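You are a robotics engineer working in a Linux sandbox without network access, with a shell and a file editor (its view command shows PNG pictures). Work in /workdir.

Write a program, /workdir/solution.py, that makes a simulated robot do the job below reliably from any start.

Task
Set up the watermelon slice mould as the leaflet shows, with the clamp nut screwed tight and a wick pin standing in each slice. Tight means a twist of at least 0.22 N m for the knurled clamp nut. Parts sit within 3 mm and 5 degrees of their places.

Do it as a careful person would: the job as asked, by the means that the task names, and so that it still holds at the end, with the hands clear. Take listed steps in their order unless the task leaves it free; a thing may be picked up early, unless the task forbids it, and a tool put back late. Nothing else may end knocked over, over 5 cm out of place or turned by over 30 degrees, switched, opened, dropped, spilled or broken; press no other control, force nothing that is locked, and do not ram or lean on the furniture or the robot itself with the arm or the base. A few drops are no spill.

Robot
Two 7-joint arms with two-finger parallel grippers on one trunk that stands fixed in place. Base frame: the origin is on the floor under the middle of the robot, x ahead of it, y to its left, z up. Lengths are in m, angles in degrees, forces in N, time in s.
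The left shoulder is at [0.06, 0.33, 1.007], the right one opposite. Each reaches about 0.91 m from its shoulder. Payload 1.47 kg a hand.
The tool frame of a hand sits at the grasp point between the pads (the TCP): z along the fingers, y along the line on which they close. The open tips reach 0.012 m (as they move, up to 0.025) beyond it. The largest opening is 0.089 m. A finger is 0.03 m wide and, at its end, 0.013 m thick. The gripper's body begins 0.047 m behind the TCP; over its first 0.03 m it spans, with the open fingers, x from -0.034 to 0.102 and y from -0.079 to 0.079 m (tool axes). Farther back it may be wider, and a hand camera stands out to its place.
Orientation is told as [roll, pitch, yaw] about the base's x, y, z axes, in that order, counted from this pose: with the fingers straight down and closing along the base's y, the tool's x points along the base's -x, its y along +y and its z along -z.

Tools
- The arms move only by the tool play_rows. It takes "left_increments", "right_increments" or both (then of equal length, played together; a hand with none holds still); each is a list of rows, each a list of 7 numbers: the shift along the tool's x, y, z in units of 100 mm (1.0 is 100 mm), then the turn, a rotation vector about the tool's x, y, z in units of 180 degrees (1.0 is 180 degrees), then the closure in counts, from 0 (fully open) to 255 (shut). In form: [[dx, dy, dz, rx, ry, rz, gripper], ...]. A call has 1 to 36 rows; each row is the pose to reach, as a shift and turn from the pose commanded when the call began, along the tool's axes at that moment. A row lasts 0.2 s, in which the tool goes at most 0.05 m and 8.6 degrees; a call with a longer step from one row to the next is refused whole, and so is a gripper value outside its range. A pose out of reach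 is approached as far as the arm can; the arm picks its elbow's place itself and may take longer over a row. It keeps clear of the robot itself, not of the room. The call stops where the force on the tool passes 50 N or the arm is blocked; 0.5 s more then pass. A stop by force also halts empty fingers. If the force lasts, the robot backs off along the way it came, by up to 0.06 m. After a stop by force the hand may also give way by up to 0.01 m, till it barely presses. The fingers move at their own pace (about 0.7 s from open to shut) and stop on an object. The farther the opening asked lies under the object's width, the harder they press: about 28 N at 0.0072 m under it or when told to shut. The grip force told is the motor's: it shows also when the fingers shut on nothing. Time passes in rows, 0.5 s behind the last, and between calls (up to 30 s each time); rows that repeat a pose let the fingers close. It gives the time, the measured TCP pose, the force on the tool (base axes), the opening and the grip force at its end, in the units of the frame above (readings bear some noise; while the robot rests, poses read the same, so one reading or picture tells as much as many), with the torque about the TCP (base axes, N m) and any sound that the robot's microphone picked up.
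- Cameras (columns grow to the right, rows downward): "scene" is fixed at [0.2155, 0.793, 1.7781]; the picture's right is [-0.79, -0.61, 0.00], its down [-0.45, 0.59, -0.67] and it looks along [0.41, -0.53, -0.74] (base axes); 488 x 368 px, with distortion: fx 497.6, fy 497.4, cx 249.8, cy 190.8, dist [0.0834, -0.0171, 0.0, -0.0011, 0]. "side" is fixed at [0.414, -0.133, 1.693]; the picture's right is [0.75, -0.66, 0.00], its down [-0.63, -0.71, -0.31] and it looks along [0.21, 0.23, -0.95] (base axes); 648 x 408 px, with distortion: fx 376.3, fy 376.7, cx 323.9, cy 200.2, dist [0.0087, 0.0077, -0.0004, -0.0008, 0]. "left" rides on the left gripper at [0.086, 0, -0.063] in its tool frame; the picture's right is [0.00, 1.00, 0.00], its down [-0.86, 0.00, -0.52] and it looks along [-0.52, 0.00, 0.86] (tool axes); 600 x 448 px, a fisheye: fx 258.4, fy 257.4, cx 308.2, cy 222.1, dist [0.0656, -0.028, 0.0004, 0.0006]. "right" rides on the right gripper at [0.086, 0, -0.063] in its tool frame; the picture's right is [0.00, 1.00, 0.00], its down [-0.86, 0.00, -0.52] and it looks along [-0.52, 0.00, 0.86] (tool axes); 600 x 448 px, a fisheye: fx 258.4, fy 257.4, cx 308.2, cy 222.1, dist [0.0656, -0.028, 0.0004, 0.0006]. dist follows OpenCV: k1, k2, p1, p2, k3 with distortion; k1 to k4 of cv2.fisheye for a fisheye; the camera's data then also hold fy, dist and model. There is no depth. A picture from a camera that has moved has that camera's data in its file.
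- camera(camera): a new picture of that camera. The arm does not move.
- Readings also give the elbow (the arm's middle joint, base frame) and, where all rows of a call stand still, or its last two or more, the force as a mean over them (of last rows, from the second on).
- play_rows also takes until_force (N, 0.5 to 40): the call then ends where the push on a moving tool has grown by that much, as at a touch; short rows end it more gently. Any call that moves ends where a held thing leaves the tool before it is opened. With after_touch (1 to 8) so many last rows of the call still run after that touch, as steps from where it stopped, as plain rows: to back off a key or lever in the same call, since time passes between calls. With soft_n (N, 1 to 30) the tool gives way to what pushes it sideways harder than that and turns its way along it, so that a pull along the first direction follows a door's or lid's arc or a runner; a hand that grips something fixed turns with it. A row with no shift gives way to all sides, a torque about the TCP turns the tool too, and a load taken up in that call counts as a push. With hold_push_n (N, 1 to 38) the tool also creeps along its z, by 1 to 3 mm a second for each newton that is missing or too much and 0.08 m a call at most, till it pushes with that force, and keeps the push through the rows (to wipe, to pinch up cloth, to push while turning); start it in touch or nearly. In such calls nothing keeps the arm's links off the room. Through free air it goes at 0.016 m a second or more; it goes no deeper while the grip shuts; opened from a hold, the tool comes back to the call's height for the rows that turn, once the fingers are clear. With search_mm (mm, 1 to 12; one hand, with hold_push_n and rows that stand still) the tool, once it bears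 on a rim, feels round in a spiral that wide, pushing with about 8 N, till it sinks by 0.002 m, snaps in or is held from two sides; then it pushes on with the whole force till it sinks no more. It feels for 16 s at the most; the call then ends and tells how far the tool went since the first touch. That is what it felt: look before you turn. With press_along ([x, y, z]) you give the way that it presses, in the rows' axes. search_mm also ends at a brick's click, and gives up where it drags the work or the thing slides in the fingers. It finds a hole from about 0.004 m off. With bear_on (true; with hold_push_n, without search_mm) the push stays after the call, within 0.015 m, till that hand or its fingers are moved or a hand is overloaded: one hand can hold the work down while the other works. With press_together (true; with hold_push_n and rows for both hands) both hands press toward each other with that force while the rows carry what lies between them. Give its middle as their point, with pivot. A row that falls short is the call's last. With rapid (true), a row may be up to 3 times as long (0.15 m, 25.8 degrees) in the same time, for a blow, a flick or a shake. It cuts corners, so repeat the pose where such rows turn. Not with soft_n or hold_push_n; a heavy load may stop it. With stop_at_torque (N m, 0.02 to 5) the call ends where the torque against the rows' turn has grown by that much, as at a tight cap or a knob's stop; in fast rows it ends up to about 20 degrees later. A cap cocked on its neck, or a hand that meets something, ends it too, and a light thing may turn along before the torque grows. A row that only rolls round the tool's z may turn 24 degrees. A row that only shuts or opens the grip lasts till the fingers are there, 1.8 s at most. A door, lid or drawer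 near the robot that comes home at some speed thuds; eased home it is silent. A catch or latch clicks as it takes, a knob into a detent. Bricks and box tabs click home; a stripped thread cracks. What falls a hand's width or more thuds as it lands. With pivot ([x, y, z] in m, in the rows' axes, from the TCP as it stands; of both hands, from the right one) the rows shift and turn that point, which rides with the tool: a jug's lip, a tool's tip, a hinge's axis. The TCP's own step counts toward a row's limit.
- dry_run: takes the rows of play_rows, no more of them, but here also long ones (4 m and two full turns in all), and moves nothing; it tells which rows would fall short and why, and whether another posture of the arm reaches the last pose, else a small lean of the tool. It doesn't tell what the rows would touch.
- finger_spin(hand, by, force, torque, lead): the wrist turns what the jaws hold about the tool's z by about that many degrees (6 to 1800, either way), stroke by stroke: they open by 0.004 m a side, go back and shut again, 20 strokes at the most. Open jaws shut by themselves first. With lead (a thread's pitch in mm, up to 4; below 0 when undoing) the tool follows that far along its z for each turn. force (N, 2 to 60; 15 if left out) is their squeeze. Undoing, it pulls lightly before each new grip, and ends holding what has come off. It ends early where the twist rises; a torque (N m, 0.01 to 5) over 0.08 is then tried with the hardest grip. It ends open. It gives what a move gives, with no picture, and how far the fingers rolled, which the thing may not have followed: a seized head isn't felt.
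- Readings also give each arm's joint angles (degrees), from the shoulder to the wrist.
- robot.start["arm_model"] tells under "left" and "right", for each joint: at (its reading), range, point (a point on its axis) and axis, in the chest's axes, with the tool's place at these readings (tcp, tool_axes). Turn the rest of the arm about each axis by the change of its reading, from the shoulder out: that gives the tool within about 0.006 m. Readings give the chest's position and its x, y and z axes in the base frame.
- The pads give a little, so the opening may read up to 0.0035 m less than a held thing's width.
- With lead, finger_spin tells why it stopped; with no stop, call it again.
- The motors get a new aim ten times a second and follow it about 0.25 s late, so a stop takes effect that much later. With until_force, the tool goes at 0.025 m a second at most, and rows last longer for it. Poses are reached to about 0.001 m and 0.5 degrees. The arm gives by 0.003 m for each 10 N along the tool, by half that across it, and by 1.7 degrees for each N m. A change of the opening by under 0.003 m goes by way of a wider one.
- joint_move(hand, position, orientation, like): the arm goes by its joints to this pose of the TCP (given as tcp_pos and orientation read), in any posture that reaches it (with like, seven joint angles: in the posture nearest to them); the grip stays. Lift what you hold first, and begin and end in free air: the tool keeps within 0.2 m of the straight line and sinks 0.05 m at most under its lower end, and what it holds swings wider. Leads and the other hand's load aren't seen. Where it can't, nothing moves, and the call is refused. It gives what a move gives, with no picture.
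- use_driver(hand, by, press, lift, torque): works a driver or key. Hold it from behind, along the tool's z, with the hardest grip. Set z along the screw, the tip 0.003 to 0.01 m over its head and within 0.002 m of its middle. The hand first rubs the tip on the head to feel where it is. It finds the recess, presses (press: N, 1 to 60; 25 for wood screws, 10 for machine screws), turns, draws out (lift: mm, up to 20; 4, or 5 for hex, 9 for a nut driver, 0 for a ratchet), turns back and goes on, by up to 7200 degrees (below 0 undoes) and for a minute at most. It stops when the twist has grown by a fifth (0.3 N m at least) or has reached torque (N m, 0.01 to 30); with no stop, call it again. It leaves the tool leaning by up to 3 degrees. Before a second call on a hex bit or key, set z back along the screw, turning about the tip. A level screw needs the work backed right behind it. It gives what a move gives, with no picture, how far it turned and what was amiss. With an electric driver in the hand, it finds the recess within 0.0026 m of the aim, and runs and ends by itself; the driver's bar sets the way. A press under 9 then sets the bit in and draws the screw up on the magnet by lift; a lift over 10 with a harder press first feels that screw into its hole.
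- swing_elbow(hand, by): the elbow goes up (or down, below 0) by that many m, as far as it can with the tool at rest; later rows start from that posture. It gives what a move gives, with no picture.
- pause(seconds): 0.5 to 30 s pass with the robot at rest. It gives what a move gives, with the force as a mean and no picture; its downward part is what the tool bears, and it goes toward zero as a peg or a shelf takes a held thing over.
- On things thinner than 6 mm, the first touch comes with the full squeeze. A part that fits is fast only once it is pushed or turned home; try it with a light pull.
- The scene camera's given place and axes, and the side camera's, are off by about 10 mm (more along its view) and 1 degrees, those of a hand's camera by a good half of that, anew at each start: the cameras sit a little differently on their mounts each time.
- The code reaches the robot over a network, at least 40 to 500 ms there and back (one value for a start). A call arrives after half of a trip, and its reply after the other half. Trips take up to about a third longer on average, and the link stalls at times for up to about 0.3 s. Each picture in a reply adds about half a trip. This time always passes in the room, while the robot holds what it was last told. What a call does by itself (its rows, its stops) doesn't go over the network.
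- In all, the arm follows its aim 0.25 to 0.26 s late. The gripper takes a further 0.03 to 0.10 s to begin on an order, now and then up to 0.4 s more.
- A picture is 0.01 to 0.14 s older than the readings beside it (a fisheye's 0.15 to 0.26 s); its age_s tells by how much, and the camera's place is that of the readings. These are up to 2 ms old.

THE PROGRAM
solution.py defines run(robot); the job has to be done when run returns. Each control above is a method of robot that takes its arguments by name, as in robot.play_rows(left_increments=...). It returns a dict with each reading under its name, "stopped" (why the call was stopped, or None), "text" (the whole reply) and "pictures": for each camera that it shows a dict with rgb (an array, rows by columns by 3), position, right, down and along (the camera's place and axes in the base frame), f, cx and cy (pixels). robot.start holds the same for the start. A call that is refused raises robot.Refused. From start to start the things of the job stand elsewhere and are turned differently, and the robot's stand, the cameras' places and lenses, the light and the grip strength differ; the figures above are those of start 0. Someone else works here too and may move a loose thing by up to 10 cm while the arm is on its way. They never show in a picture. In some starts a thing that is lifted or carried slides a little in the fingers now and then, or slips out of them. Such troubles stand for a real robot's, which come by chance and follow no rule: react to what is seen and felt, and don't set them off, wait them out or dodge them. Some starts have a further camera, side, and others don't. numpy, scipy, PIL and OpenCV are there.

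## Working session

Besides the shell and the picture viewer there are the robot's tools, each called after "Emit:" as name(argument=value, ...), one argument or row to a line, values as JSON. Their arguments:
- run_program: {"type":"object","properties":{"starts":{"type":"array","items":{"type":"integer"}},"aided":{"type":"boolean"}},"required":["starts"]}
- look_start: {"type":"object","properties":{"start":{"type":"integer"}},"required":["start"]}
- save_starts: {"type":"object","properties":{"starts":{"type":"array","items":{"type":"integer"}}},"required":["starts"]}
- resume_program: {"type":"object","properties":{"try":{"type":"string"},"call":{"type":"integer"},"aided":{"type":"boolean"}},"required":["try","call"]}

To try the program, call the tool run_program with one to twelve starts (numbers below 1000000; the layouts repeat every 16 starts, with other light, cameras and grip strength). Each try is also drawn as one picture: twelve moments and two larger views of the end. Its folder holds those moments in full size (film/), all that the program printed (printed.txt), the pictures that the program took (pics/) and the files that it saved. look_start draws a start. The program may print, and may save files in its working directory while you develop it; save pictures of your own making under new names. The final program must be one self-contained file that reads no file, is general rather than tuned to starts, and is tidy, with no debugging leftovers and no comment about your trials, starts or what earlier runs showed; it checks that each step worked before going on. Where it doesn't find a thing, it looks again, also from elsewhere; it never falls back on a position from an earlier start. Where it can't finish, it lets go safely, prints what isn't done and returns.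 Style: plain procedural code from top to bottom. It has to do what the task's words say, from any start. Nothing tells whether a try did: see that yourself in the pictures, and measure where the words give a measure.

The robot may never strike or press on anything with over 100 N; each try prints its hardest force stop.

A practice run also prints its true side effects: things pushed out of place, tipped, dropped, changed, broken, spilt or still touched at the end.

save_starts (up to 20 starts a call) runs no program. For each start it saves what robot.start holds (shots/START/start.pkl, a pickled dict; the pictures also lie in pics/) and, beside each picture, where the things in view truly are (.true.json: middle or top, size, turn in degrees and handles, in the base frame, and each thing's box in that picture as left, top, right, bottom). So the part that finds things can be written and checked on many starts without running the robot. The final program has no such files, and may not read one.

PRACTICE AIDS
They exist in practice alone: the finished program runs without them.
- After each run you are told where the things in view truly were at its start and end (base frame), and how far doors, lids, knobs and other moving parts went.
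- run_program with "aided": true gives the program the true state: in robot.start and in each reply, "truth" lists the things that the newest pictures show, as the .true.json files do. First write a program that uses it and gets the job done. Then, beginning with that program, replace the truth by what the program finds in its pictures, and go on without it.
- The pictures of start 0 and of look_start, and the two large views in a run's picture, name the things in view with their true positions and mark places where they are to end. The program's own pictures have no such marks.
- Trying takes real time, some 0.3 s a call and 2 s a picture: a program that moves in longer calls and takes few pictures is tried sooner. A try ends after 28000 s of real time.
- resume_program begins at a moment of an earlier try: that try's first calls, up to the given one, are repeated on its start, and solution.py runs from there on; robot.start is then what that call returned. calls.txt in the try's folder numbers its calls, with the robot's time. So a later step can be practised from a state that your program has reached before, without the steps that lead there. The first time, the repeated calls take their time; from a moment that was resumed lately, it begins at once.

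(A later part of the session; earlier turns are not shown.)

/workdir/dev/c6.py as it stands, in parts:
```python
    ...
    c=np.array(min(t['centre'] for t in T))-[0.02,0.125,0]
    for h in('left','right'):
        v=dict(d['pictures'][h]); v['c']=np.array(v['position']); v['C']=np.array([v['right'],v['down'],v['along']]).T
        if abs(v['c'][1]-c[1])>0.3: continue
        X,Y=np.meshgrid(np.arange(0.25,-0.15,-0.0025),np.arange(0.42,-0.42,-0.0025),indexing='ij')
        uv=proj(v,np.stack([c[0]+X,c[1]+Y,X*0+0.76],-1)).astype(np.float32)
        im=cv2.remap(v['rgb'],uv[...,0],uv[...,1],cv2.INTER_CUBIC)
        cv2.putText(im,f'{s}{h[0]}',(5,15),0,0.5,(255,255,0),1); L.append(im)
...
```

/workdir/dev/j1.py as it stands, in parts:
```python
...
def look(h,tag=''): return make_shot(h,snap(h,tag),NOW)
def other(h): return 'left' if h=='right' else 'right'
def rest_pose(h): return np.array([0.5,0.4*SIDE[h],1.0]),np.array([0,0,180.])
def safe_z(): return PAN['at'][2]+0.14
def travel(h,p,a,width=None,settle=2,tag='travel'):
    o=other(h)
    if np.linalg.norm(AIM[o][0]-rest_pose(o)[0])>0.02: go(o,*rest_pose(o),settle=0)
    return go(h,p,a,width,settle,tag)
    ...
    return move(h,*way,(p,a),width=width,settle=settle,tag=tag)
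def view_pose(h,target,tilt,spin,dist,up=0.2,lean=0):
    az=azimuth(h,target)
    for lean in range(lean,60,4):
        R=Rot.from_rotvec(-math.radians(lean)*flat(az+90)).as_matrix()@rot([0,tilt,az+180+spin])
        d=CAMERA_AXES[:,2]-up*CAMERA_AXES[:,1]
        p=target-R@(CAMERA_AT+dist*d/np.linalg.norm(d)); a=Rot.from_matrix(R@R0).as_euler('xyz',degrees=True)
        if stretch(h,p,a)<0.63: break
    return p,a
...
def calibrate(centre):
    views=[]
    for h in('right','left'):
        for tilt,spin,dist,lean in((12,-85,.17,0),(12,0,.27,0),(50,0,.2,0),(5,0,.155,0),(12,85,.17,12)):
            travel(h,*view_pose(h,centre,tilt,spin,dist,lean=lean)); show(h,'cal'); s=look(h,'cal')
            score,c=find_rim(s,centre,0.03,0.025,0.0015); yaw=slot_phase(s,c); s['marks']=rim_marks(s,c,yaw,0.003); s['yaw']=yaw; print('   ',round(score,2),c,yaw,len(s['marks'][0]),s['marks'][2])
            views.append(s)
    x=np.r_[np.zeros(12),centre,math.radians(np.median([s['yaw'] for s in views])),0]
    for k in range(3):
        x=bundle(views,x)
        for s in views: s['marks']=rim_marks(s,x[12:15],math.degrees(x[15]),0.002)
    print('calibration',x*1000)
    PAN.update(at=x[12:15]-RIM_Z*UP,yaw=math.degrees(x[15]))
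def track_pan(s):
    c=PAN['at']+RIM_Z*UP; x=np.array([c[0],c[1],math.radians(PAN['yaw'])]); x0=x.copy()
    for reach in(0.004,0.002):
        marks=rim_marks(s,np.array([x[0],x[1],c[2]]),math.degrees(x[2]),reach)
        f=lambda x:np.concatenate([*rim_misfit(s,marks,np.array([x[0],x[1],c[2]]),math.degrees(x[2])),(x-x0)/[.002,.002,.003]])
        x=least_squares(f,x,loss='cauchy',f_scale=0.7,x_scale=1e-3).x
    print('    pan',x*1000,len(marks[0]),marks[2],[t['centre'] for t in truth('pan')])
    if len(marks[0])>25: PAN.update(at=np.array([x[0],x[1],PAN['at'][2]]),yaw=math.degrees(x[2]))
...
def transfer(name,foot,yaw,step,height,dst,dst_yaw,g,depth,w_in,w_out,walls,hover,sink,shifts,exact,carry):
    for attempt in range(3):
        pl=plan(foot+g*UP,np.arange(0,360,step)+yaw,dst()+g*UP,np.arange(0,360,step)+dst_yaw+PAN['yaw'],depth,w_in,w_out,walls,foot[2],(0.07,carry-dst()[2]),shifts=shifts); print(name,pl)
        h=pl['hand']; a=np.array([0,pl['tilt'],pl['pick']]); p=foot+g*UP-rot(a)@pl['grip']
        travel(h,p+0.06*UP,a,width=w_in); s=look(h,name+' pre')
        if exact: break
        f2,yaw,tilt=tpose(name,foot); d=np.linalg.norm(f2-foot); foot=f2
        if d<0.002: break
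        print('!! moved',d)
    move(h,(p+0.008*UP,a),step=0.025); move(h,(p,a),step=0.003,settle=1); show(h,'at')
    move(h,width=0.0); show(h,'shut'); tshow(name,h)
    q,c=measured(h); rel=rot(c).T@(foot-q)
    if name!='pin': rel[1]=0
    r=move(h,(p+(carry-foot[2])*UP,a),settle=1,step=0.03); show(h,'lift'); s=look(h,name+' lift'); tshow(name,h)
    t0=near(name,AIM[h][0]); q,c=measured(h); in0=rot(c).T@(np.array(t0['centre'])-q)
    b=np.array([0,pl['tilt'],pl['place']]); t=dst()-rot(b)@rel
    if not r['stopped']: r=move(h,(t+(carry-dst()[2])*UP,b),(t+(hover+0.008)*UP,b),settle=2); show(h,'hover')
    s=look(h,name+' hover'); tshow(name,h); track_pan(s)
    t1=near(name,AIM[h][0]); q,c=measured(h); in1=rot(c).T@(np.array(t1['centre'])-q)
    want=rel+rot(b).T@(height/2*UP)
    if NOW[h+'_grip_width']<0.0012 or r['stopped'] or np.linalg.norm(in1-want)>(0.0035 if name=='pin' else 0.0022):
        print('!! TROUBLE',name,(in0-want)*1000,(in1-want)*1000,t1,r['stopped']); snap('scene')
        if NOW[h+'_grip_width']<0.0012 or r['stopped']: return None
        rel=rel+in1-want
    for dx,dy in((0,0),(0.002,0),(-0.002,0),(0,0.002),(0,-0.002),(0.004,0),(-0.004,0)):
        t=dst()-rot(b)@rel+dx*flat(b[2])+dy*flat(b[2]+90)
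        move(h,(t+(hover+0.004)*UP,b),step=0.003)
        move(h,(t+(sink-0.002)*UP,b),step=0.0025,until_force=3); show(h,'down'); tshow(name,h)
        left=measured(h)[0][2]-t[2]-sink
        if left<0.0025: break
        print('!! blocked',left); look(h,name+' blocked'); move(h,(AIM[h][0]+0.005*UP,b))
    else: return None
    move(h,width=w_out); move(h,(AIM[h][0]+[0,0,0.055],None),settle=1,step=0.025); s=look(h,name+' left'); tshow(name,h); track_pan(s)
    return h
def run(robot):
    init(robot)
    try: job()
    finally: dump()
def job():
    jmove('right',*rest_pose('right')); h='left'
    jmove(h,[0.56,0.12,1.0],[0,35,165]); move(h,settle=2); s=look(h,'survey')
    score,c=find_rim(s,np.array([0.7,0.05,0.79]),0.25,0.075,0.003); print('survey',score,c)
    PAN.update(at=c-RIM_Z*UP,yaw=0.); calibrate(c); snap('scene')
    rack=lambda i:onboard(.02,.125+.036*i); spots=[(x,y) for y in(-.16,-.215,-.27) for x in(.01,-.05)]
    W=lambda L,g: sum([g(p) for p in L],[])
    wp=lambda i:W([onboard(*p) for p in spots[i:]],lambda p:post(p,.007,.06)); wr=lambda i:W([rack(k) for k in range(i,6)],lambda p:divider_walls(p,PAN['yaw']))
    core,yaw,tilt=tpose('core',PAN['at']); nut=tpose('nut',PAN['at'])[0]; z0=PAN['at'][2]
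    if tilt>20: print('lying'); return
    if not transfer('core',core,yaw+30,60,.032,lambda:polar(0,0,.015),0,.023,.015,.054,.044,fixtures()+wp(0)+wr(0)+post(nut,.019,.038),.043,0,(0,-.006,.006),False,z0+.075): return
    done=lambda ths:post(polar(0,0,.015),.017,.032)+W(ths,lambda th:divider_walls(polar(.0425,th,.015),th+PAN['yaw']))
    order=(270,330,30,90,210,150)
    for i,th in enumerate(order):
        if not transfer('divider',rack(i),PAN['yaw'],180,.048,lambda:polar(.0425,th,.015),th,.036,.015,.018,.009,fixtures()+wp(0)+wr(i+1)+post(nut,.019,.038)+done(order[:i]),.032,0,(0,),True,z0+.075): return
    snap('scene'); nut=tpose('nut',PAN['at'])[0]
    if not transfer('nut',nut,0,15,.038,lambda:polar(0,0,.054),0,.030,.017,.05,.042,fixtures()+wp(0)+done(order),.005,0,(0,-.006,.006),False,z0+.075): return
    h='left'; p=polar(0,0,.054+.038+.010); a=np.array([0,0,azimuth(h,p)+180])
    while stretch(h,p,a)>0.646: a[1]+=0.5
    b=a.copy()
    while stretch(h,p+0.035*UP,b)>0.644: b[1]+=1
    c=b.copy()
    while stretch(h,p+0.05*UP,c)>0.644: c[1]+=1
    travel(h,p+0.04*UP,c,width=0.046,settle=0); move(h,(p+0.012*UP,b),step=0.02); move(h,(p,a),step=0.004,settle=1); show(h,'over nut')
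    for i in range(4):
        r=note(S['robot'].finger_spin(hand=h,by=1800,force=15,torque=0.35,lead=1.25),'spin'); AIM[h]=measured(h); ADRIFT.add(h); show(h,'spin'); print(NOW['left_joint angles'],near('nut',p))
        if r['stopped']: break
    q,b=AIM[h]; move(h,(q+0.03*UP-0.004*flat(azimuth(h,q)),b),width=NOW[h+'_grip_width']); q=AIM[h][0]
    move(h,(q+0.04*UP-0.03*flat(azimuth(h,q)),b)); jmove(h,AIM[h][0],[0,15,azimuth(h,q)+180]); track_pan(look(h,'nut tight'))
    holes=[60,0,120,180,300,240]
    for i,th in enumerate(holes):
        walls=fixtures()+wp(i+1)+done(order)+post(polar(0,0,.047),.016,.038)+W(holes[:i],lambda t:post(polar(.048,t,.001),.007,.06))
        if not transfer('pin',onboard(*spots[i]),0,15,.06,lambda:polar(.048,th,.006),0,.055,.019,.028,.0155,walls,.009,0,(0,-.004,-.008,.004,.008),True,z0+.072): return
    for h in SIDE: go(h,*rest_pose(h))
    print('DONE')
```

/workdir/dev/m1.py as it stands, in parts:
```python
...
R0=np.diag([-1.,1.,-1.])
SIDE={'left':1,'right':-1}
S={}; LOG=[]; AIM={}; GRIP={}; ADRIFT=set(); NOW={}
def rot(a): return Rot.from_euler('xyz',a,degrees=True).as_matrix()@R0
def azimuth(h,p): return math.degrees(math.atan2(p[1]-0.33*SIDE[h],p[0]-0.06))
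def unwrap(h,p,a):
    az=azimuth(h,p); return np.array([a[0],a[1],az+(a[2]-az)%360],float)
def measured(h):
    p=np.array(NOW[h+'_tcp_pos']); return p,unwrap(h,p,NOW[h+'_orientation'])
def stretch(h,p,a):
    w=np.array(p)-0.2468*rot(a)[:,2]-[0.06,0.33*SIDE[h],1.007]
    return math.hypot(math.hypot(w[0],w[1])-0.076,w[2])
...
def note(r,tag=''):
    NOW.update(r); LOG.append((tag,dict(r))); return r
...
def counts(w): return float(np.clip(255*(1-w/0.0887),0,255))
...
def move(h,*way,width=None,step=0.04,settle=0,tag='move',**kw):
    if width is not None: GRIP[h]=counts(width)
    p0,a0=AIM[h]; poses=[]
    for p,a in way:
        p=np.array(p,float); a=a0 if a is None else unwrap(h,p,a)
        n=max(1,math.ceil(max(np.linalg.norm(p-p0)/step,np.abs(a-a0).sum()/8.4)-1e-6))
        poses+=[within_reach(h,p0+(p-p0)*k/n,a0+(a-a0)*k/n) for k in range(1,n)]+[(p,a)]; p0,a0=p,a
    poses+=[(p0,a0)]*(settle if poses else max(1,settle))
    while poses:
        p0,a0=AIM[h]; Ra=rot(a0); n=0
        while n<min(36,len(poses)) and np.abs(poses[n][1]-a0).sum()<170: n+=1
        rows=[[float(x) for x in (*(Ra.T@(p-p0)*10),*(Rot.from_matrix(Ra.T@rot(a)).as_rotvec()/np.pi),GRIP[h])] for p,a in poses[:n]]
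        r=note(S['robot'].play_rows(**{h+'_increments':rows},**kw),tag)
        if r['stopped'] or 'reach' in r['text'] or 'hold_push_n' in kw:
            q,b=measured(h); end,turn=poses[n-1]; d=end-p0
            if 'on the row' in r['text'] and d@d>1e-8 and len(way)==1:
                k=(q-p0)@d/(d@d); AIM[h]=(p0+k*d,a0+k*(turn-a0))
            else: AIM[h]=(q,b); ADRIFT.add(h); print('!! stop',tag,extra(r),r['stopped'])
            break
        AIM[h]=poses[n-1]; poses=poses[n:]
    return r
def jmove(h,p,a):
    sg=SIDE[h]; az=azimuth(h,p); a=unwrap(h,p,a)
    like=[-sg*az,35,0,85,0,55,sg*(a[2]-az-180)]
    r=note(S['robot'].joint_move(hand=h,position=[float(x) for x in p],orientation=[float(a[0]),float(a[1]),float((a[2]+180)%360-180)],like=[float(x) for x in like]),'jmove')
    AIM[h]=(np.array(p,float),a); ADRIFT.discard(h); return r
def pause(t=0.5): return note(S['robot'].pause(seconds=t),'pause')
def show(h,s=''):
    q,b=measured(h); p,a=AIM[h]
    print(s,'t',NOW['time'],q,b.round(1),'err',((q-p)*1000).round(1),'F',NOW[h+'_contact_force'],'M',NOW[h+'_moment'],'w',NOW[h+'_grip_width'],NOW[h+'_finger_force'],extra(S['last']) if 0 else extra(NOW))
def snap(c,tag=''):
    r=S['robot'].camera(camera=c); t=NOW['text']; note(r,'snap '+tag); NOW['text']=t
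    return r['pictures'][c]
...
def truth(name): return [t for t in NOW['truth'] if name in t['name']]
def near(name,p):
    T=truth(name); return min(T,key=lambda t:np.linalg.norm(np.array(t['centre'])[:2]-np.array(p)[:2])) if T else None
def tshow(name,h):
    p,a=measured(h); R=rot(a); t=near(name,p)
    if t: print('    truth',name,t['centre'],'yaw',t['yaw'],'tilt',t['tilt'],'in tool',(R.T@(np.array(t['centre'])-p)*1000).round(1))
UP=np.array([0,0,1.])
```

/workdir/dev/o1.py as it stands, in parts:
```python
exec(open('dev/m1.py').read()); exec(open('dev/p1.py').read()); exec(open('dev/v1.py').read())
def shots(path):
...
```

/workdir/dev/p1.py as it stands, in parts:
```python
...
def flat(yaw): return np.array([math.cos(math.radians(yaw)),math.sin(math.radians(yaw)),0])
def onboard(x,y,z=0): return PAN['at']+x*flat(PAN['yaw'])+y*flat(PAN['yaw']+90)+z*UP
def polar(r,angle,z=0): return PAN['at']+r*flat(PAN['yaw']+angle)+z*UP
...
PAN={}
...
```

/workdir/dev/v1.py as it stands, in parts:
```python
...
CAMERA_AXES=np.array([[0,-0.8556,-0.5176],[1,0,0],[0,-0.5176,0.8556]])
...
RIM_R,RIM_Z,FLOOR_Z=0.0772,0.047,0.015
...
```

View /workdir/v/a.png

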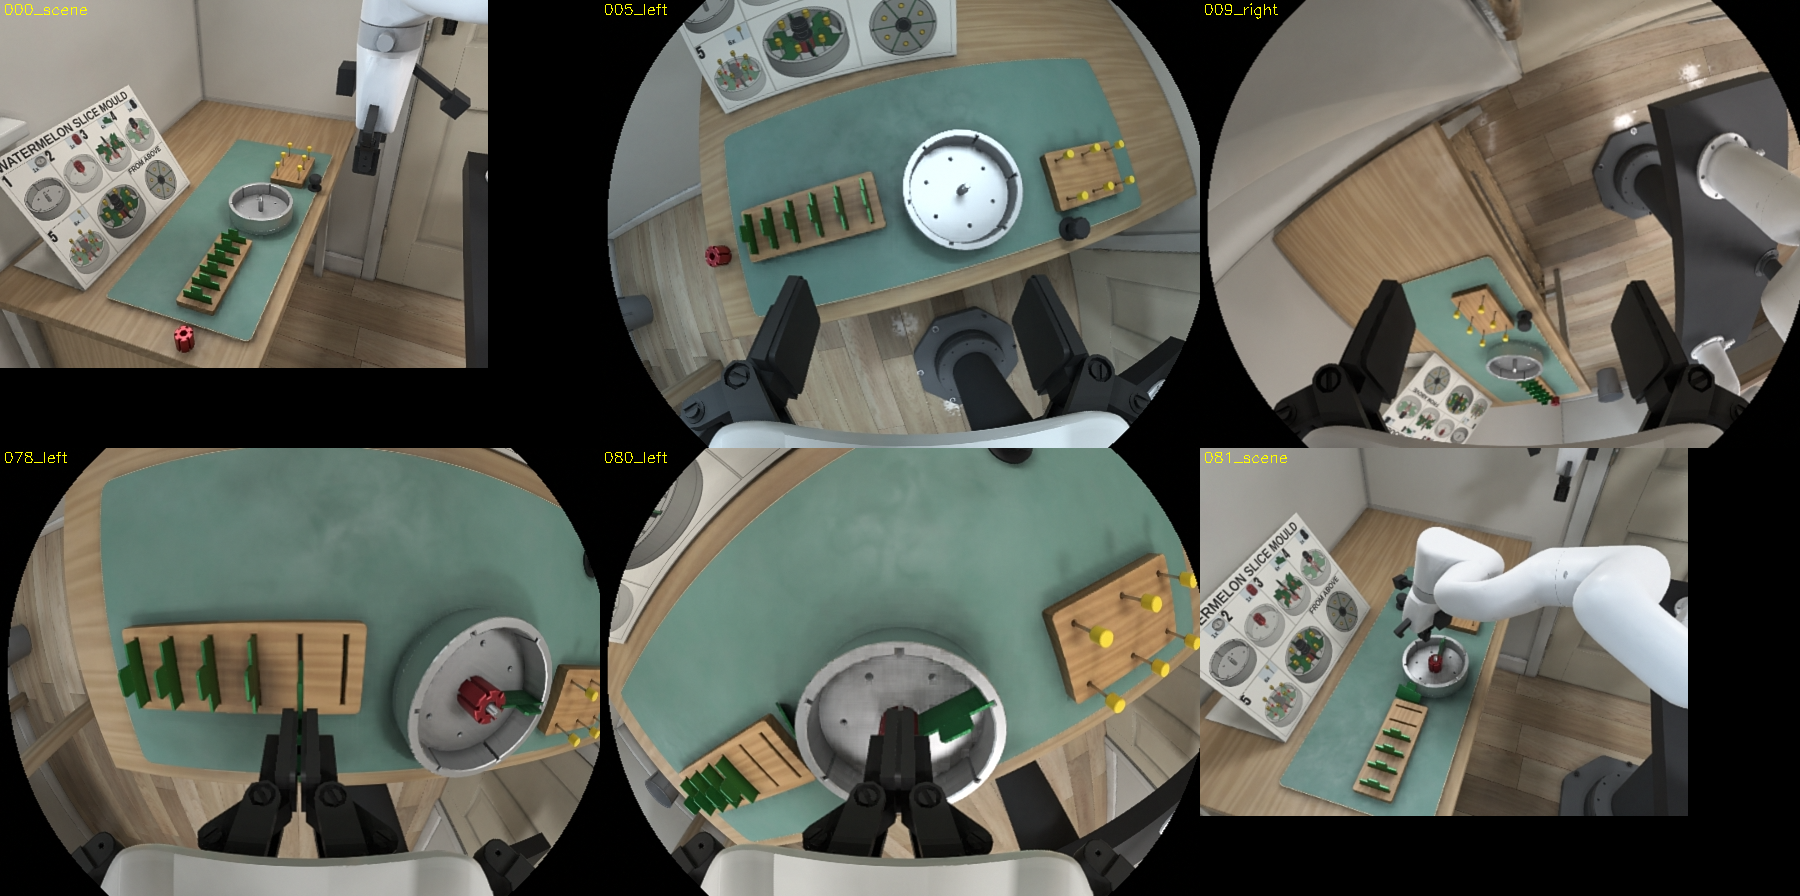

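```bash
cd /workdir; python3 - <<'EOF'
s=open('dev/m1.py').read()
s=s.replace("else: AIM[h]=(q,b); ADRIFT.add(h);","else: AIM[h]=(q,b); ADRIFT.update(SIDE);")
open('dev/m1.py','w').write(s)
s=open('dev/p1.py').read()
s=s.replace("def onboard(x,y,z=0): return PAN['at']+x*flat(PAN['yaw'])+y*flat(PAN['yaw']+90)+z*UP","BOARD={}\ndef onboard(x,y,z=0): return BOARD['at']+x*flat(BOARD['yaw'])+y*flat(BOARD['yaw']+90)+z*UP")
open('dev/p1.py','w').write(s)
s=open('dev/j1.py').read()
s=s.replace("def view_pose(h,target,tilt,spin,dist,up=0.2,lean=0):","def view_pose(h,target,tilt,spin,dist,up=0.2,lean=0,aside=0):").replace("d=CAMERA_AXES[:,2]-up*CAMERA_AXES[:,1]","d=CAMERA_AXES[:,2]-up*CAMERA_AXES[:,1]+aside*CAMERA_AXES[:,0]")
s=s.replace("for tilt,spin,dist,lean in((12,-85,.17,0),(12,0,.27,0),(50,0,.2,0),(5,0,.155,0),(12,85,.17,12)):","for tilt,spin,dist,lean,aside in((12,-85,.17,0,0),(12,0,.26,0,.45),(50,0,.2,0,0),(8,0,.19,0,-.45),(12,85,.17,12,0)):").replace("dist,lean=lean))","dist,lean=lean,aside=aside))")
s=s.replace("    PAN.update(at=x[12:15]-RIM_Z*UP,yaw=math.degrees(x[15]))","    PAN.update(at=x[12:15]-RIM_Z*UP,yaw=math.degrees(x[15]),grow=x[16]); BOARD.update(at=np.array([round(x[12]*200)/200,round(x[13]*200)/200,PAN['at'][2]]),yaw=0.)")
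s=s.replace("math.degrees(x[2])),(x-x0)/[.002,.002,.003]])","math.degrees(x[2]),PAN['grow']),(x-x0)/[.002,.002,.01]])")
s=s.replace("""        if NOW[h+'_grip_width']<0.0012 or r['stopped']: return None
""","""        if NOW[h+'_grip_width']<0.0012 or r['stopped']:
            pause(1); move(h,width=0.0887); travel(h,*view_pose(h,(foot+dst())/2,25,0,.3)); look(h,'drop'); snap('scene')
            T=[t for t in truth(name) if t['tilt']>8] or truth(name); t1=min(T,key=lambda t:np.linalg.norm(np.array(t['centre'])-(foot+dst())/2)); print('!! DROPPED',t1); c=np.array(t1['centre'])
            for tilt,spin,lean in((0,-90,0),(0,0,0),(55,0,0),(0,90,0)): travel(h,*view_pose(h,c,tilt,spin,.2,lean=lean)); look(h,'drop')
            return 'dropped'
        o=other(h); p0=AIM[h]; move(h,(p0[0]+0.03*UP,None),settle=2); look(h,name+' slid'); tshow(name,h); move(h,p0,settle=2)
""")
s=s.replace("    else: return None\n","    else: print('!! GIVE UP',name); return None\n")
s=s.replace("    jmove('right',*rest_pose('right')); h='left'\n    jmove(h,[0.56,0.12,1.0],[0,35,165])","""    for h in('left','right'):
        p,a=AIM[h]; q=np.array([max(p[0],0.44),SIDE[h]*np.clip(SIDE[h]*p[1],0.26,0.36),1.02])
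        AIM[h]=(p,np.zeros(3)); d=rot(a).T@(q-p); n=math.ceil(np.linalg.norm(d)/0.04)+1
        note(S['robot'].play_rows(**{h+'_increments':[[*[float(x) for x in d*10*k/n],0,0,0,0] for k in range(1,n+1)]}),'in'); AIM[h]=measured(h)
    jmove('right',*rest_pose('right')); h='left'
    jmove(h,[0.58,0.12,0.98],[0,32,165])""")
s=s.replace("np.array([0.5,0.4*SIDE[h],1.0])","np.array([0.5,0.36*SIDE[h],0.98])")
s=s.replace("    if tilt>20: print('lying'); return\n","""    if tilt>20:
        h='left'; t=near('core',core); print('lying',t); c=np.array(t['centre'])
        for spin in(-90,0,90): travel(h,*view_pose(h,c,-10,spin,.16)); look(h,'lying'); print(near('core',c))
        t=near('core',core); c=np.array(t['centre']); print(t)
        travel(h,*view_pose(h,c,-10,-130,.16)); look(h,'lying'); travel(h,*view_pose(h,c,-10,130,.16)); look(h,'lying')
        return
""")
a=s.index("    h='left'; p=polar(0,0,.054+.038+.010)"); b=s.index("    holes=[60")
s=s[:a]+"    if near('nut',PAN['at'])['centre'][2]>0.80: screw()\n"+s[b:]
s=s.replace("def run(robot):","""def roll(h,by,sink=0,width=None,step=22,**kw):
    p,a=AIM[h]; R=rot(a); n=math.ceil(abs(by)/step); rows=[]
    if width is not None: GRIP[h]=counts(width); rows.append([0,0,0,0,0,0,GRIP[h]])
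    rows+=[[0,0,float(sink*10*k/n),0,0,float(by/180*k/n),GRIP[h]] for k in range(1,n+1)]
    r=note(S['robot'].play_rows(**{h+'_increments':rows},**kw),'roll')
    if r['stopped']:
        q,b=measured(h); k=np.clip((a[2]-b[2])/by,0,1); print('    roll stop',r['stopped'],k*by); by*=k; sink*=k
    AIM[h]=(p+sink*R[:,2],unwrap(h,p,Rot.from_matrix(R@Rot.from_rotvec([0,0,math.radians(by)]).as_matrix()@R0).as_euler('xyz',degrees=True)))
    return r,by
def screw():
    h='left'; p=polar(0,0,.054+.038+.011); az=azimuth(h,p)
    def leaning(p,spin):
        for lean in np.arange(0,20,0.25):
            a=Rot.from_matrix(Rot.from_rotvec(-math.radians(lean)*flat(az+90)).as_matrix()@rot([0,0,az+180+spin])@R0).as_euler('xyz',degrees=True)
            if stretch(h,p,a)<0.646: return p,a
    travel(h,*leaning(p+0.04*UP,105),width=0.044,settle=0); move(h,leaning(p+0.012*UP,105),step=0.02); move(h,leaning(p,105),step=0.004,settle=1); show(h,'over nut')
    total=0
    for i in range(14):
        r,by=roll(h,210,0.00125*210/360,0.0,stop_at_torque=0.12); total+=by; show(h,'turned %d'%total); print('   ',NOW['left_joint angles'],near('nut',p)['centre'],near('nut',p)['yaw'],near('pan',p)['yaw'])
        roll(h,-by-1e-3,0,0.042)
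        if r['stopped']: break
    move(h,width=0.0); pause(0.6); show(h,'gripped'); q,b=AIM[h]
    move(h,(q-0.004*UP,b),settle=3); show(h,'pressed')
    for i in range(14):
        roll(h,1.0 if i<6 else 2.0); pause(0.5); show(h,'twist'); print('   ',near('nut',p)['yaw'],near('pan',p)['yaw'])
        if abs(NOW[h+'_moment'][2])>0.36: break
    move(h,(q,None),width=0.044); move(h,leaning(p+0.05*UP,105)); jmove(h,AIM[h][0],[0,15,az+180]); track_pan(look(h,'nut tight'))
def run(robot):""")
s=s.replace("rack(i),PAN['yaw'],180","rack(i),0,180").replace("holes=[60,0,120,180,300,240]","holes=[60,120,0,180,300,240]").replace("for y in(-.16,-.215,-.27) for x in(.01,-.05)]","for y in(-.16,-.215,-.27) for x in(.01,-.05)]; spots[1],spots[2]=spots[2],spots[1]; spots=[spots[i] for i in(0,2,1,3,4,5)]")
s=s.replace("    if name!='pin': rel[1]=0\n","    rel[1]*=0.4 if name=='pin' else 0\n")
s=s.replace("        if exact: break\n","        if exact:\n            t=near(name,foot)\n            if np.linalg.norm(np.array(t['centre'])[:2]-foot[:2])>0.003: print('!! OFF',t,foot); foot=np.array([*t['centre'][:2],foot[2]]); continue\n            break\n")
s=s.replace("        h=pl['hand']; a=","        if not pl: print('!! NO PLAN'); return 'none'\n        h=pl['hand']; a=")
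s=s.replace("z0+.075): return\n    done=","z0+.075)=='left' and not near('core',PAN['at'])['centre'][2]>0.765: return\n    done=")
open('dev/j1.py','w').write(s)
EOF
grep -n "transfer('core'" dev/j1.py; sed -i "s/    if not transfer('core'\(.*\)=='left' and not near('core',PAN\['at'\])\['centre'\]\[2\]>0.765: return/    if transfer('core'\1 not in SIDE: return/" dev/j1.py;  grep -n "transfer('core'" dev/j1.py; cat dev/m1.py dev/p1.py dev/v1.py dev/j1.py > solution.py; python3 -m py_compile solution.py
```

```text
150:    if not transfer('core',core,yaw+30,60,.032,lambda:polar(0,0,.015),0,.023,.015,.054,.044,fixtures()+wp(0)+wr(0)+post(nut,.019,.038),.043,0,(0,-.006,.006),False,z0+.075)=='left' and not near('core',PAN['at'])['centre'][2]>0.765: return
150:    if transfer('core',core,yaw+30,60,.032,lambda:polar(0,0,.015),0,.023,.015,.054,.044,fixtures()+wp(0)+wr(0)+post(nut,.019,.038),.043,0,(0,-.006,.006),False,z0+.075) not in SIDE: return
```

Emit:
run_program(
  starts=[200,201,202,203,204,205,206,207,208,209,210,211],
  aided=true,
)

```text
start 200: the program ran to its end; ended at 121 s after 68 calls; force stops 0; side effects: mould core is still touched; picture: runs/015_start200/film.png
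truly, at the start (base frame, m): grooved mould core middle [0.721, 0.256, 0.755], turned -24.0 degrees; mould divider middle [0.655, 0.385, 0.763], turned 0.0 degrees; mould divider middle [0.655, 0.349, 0.763], turned 0.0 degrees; mould divider middle [0.655, 0.313, 0.763], turned 0.0 degrees; mould divider middle [0.655, 0.277, 0.763], turned 0.0 degrees; mould divider middle [0.655, 0.241, 0.763], turned 0.0 degrees; mould divider middle [0.655, 0.205, 0.763], turned 0.0 degrees; wick pin middle [0.584, -0.081, 0.769], turned 0.0 degrees; wick pin middle [0.586, -0.136, 0.769], turned 0.0 degrees; wick pin middle [0.585, -0.189, 0.769], turned 0.0 degrees; wick pin middle [0.645, -0.079, 0.769], turned 0.0 degrees; wick pin middle [0.645, -0.134, 0.769], turned 0.0 degrees; wick pin middle [0.644, -0.19, 0.769], turned 0.0 degrees; knurled clamp nut middle [0.777, -0.167, 0.758], turned -147.0 degrees; slice mould pan middle [0.635, 0.08, 0.768], turned -90.0 degrees; mould board middle [0.685, 0.08, 0.743], turned -90.0 degrees
truly, at the end (base frame, m): grooved mould core middle [0.64, 0.08, 0.818], turned 0.0 degrees; mould divider middle [0.655, 0.385, 0.763], turned 0.0 degrees; mould divider middle [0.655, 0.349, 0.763], turned 0.0 degrees; mould divider middle [0.655, 0.313, 0.763], turned 0.0 degrees; mould divider middle [0.655, 0.277, 0.763], turned 0.0 degrees; mould divider middle [0.655, 0.241, 0.763], turned 0.0 degrees; mould divider middle [0.655, 0.205, 0.763], turned 0.0 degrees; wick pin middle [0.584, -0.081, 0.769], turned 0.0 degrees; wick pin middle [0.586, -0.136, 0.769], turned 0.0 degrees; wick pin middle [0.585, -0.189, 0.769], turned 0.0 degrees; wick pin middle [0.645, -0.079, 0.769], turned 0.0 degrees; wick pin middle [0.645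, -0.134, 0.769], turned 0.0 degrees; wick pin middle [0.644, -0.19, 0.769], turned 0.0 degrees; knurled clamp nut middle [0.777, -0.167, 0.758], turned -147.0 degrees; slice mould pan middle [0.635, 0.08, 0.768], turned -90.0 degrees; mould board middle [0.685, 0.08, 0.743], turned -90.0 degrees
yaw 0.0 tilt 0 in tool [-5.8  0.1 21.9]
!! blocked 0.027628984585882477
down t 93.2 [0.6379 0.0799 0.8231] [  0.    3.  179.9] err [ 0.2 -0.1  0. ] F [0.9, -0.1, -0.6] M [-0.01, -0.02, 0.02] w 0.0339 27.7 ["stopped in row 8 (left hand): the force on the tool changed by as much as was asked; the commanded pose now lies on the row's line, as far along as the tool got"]
    truth core [0.633, 0.08, 0.801] yaw 0.0 tilt 0 in tool [-6.1 -0.1 21.8]
!! blocked 0.03052898458588249
down t 99.1 [0.6418 0.0803 0.8232] [  0.    3.  179.9] err [0.1 0.3 0. ] F [-0.4, -0.1, 0.9] M [0.0, 0.0, -0.01] w 0.0339 27.4 ["stopped in row 9 (left hand): the force on the tool changed by as much as was asked; the commanded pose now lies on the row's line, as far along as the tool got"]
    truth core [0.637, 0.08, 0.801] yaw 0.0 tilt 0 in tool [-6.   0.3 21.9]
!! blocked 0.03062898458588248
down t 104.6 [0.6401 0.0784 0.8232] [  0.    3.  179.9] err [0.4 0.4 0. ] F [0.9, 0.3, -0.1] M [0.02, 0.02, -0.01] w 0.0339 28.0 ["stopped in row 8 (left hand): the force on the tool changed by as much as was asked; the commanded pose now lies on the row's line, as far along as the tool got"]
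    truth core [0.636, 0.078, 0.801] yaw 0.0 tilt 0 in tool [-5.3  0.4 22. ]
!! blocked 0.03062898458588248
down t 110.3 [0.6399 0.0821 0.8231] [  0.1   3.  179.9] err [0.2 0.1 0. ] F [0.2, -1.3, -0.3] M [0.02, -0.05, -0.02] w 0.0339 27.6 ["stopped in row 9 (left hand): the force on the tool changed by as much as was asked; the commanded pose now lies on the row's line, as far along as the tool got"]
    truth core [0.635, 0.082, 0.801] yaw 0.0 tilt 0 in tool [-6.   0.1 21.8]
!! blocked 0.03052898458588249
down t 115.2 [0.6363 0.0806 0.8352] [  0.1   3.  179.9] err [0.6 0.6 0. ] F [0.2, -0.1, 0.2] M [0.02, -0.01, 0.03] w 0.0339 28.4 ["stopped in row 4 (left hand): the force on the tool changed by as much as was asked; the commanded pose now lies on the row's line, as far along as the tool got"]
    truth core [0.632, 0.08, 0.813] yaw 0.0 tilt 0 in tool [-5.5  0.6 21.9]
!! blocked 0.04262898458588249
down t 119.5 [0.6444 0.0802 0.8351] [  0.1   3.  179.9] err [0.7 0.2 0. ] F [0.4, -0.2, 0.7] M [-0.01, -0.02, 0.01] w 0.0339 28.3 ["stopped in row 4 (left hand): the force on the tool changed by as much as was asked; the commanded pose now lies on the row's line, as far along as the tool got"]
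    truth core [0.64, 0.08, 0.813] yaw 0.0 tilt 0 in tool [-5.6  0.2 21.8]
!! blocked 0.04252898458588239
!! GIVE UP core

start 201: the program ran to its end; ended at 136 s after 94 calls; force stops 0; side effects: mould divider4 is still touched; picture: runs/015_start201/film.png
truly, at the start (base frame, m): grooved mould core middle [0.556, 0.34, 0.755], turned 129.0 degrees; mould divider middle [0.655, 0.385, 0.763], turned 0.0 degrees; mould divider middle [0.655, 0.349, 0.763], turned 0.0 degrees; mould divider middle [0.655, 0.313, 0.763], turned 0.0 degrees; mould divider middle [0.655, 0.277, 0.763], turned 0.0 degrees; mould divider middle [0.655, 0.241, 0.763], turned 0.0 degrees; mould divider middle [0.655, 0.205, 0.763], turned 0.0 degrees; wick pin middle [0.584, -0.081, 0.769], turned 0.0 degrees; wick pin middle [0.586, -0.136, 0.769], turned 0.0 degrees; wick pin middle [0.585, -0.189, 0.769], turned 0.0 degrees; wick pin middle [0.645, -0.079, 0.769], turned 0.0 degrees; wick pin middle [0.645, -0.134, 0.769], turned 0.0 degrees; wick pin middle [0.644, -0.19, 0.769], turned 0.0 degrees; knurled clamp nut middle [0.7, -0.223, 0.758], turned 179.0 degrees; slice mould pan middle [0.635, 0.08, 0.768], turned -90.0 degrees; mould board middle [0.685, 0.08, 0.743], turned -90.0 degrees
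truly, at the end (base frame, m): grooved mould core middle [0.634, 0.081, 0.77], turned 150.0 degrees; mould divider middle [0.655, 0.385, 0.763], turned 0.0 degrees; mould divider middle [0.655, 0.349, 0.763], turned 0.0 degrees; mould divider middle [0.655, 0.313, 0.763], turned 0.0 degrees; mould divider middle [0.655, 0.277, 0.763], turned 0.0 degrees; mould divider middle [0.676, 0.057, 0.814], turned -30.0 degrees; mould divider middle [0.634, 0.039, 0.778], turned -90.0 degrees; wick pin middle [0.584, -0.081, 0.769], turned 0.0 degrees; wick pin middle [0.586, -0.136, 0.769], turned 0.0 degrees; wick pin middle [0.585, -0.189, 0.769], turned 0.0 degrees; wick pin middle [0.645, -0.079, 0.769], turned 0.0 degrees; wick pin middle [0.645, -0.134, 0.769], turned 0.0 degrees; wick pin middle [0.644, -0.19, 0.769], turned 0.0 degrees; knurled clamp nut middle [0.7, -0.223, 0.758], turned 179.0 degrees; slice mould pan middle [0.634, 0.081, 0.768], turned -90.0 degrees; mould board middle [0.685, 0.08, 0.743], turned -90.0 degrees
.3] M [-0.04, -0.05, 0.0] w 0.0023 24.0 ['stops so far: 1', "stopped in row 14 (left hand): the force on the tool changed by as much as was asked; the commanded pose now lies on the row's line, as far along as the tool got"]
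    truth divider [0.671, 0.059, 0.785] yaw -30.0 tilt 0 in tool [-0.5  0.5 27. ]
!! blocked 0.0069005053454940235
down t 121.6 [0.6743 0.0573 0.8368] [ -0.1   2.9 150.2] err [ 0.6 -0.6  0. ] F [-0.9, -0.3, 0.8] M [-0.04, 0.01, 0.01] w 0.0023 24.3 ['stops so far: 1', "stopped in row 4 (left hand): the force on the tool changed by as much as was asked; the commanded pose now lies on the row's line, as far along as the tool got"]
    truth divider [0.675, 0.057, 0.81] yaw -30.0 tilt 0 in tool [-0.6 -0.  26.8]
!! blocked 0.03170050534549396
down t 124.8 [0.6717 0.0565 0.8369] [ -0.1   2.9 150.2] err [ 0.8 -0.6  0. ] F [1.0, -0.4, -0.5] M [0.01, -0.02, 0.03] w 0.0023 25.0 ['stops so far: 1', "stopped in row 4 (left hand): the force on the tool changed by as much as was asked; the commanded pose now lies on the row's line, as far along as the tool got"]
    truth divider [0.673, 0.056, 0.81] yaw -30.0 tilt 0 in tool [ 0.  -0.2 26.9]
!! blocked 0.031800505345493946
down t 128.2 [0.6746 0.0603 0.8367] [ -0.1   2.9 150.2] err [ 1.7 -0.3  0. ] F [-0.5, 0.5, 0.4] M [0.0, -0.04, 0.03] w 0.0023 25.2 ['stops so far: 1', "stopped in row 4 (left hand): the force on the tool changed by as much as was asked; the commanded pose now lies on the row's line, as far along as the tool got"]
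    truth divider [0.676, 0.06, 0.81] yaw -30.0 tilt 0 in tool [ 0.  -0.4 26.7]
!! blocked 0.03160050534549397
down t 131.9 [0.6693 0.0605 0.8326] [ -0.1   3.  150.2] err [ 0.8 -0.3  0. ] F [-1.2, 0.5, -0.5] M [-0.05, -0.03, -0.03] w 0.0023 24.2 ['stops so far: 1', "stopped in row 6 (left hand): the force on the tool changed by as much as was asked; the commanded pose now lies on the row's line, as far along as the tool got"]
    truth divider [0.67, 0.06, 0.805] yaw -30.0 tilt 0 in tool [-0.6  0.1 27.6]
!! blocked 0.027500505345493975
down t 135.4 [0.6763 0.0569 0.8369] [ -0.1   2.9 150.2] err [0.9 0.  0. ] F [0.7, 0.1, 0.6] M [-0.01, 0.0, -0.05] w 0.0023 25.4 ['stops so far: 1', "stopped in row 4 (left hand): the force on the tool changed by as much as was asked; the commanded pose now lies on the row's line, as far along as the tool got"]
    truth divider [0.677, 0.056, 0.81] yaw -30.0 tilt 0 in tool [-0.3  0.5 26.9]
!! blocked 0.031800505345493946
!! GIVE UP divider

start 202: the program ran to its end; ended at 166 s after 118 calls; force stops 0; side effects: mould divider3 is still touched; picture: runs/015_start202/film.png
truly, at the start (base frame, m): grooved mould core middle [0.753, -0.024, 0.755], turned 86.0 degrees; mould divider middle [0.655, 0.235, 0.763], turned 0.0 degrees; mould divider middle [0.655, 0.199, 0.763], turned 0.0 degrees; mould divider middle [0.655, 0.163, 0.763], turned 0.0 degrees; mould divider middle [0.655, 0.127, 0.763], turned 0.0 degrees; mould divider middle [0.655, 0.091, 0.763], turned 0.0 degrees; mould divider middle [0.655, 0.055, 0.763], turned 0.0 degrees; wick pin middle [0.584, -0.231, 0.769], turned 0.0 degrees; wick pin middle [0.586, -0.286, 0.769], turned 0.0 degrees; wick pin middle [0.585, -0.339, 0.769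], turned 0.0 degrees; wick pin middle [0.645, -0.229, 0.769], turned 0.0 degrees; wick pin middle [0.645, -0.284, 0.769], turned 0.0 degrees; wick pin middle [0.644, -0.34, 0.769], turned 0.0 degrees; knurled clamp nut middle [0.54, -0.319, 0.758], turned 151.0 degrees; slice mould pan middle [0.635, -0.07, 0.768], turned -90.0 degrees
truly, at the end (base frame, m): grooved mould core middle [0.635, -0.07, 0.77], turned 91.0 degrees; mould divider middle [0.655, 0.235, 0.763], turned 0.0 degrees; mould divider middle [0.655, 0.199, 0.763], turned 0.0 degrees; mould divider middle [0.655, 0.163, 0.763], turned 0.0 degrees; mould divider middle [0.674, -0.045, 0.814], turned 30.0 degrees; mould divider middle [0.672, -0.091, 0.778], turned -30.0 degrees; mould divider middle [0.635, -0.113, 0.778], turned 90.0 degrees; wick pin middle [0.584, -0.231, 0.769], turned 0.0 degrees; wick pin middle [0.586, -0.286, 0.769], turned 0.0 degrees; wick pin middle [0.585, -0.339, 0.769], turned 0.0 degrees; wick pin middle [0.644, -0.229, 0.769], turned 0.0 degrees; wick pin middle [0.645, -0.284, 0.769], turned 0.0 degrees; wick pin middle [0.644, -0.34, 0.769], turned 0.0 degrees; knurled clamp nut middle [0.54, -0.319, 0.758], turned 152.0 degrees; slice mould pan middle [0.635, -0.07, 0.768], turned -90.0 degrees; mould board middle [0.685, -0.07, 0.743], turned -90.0 degrees
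7483
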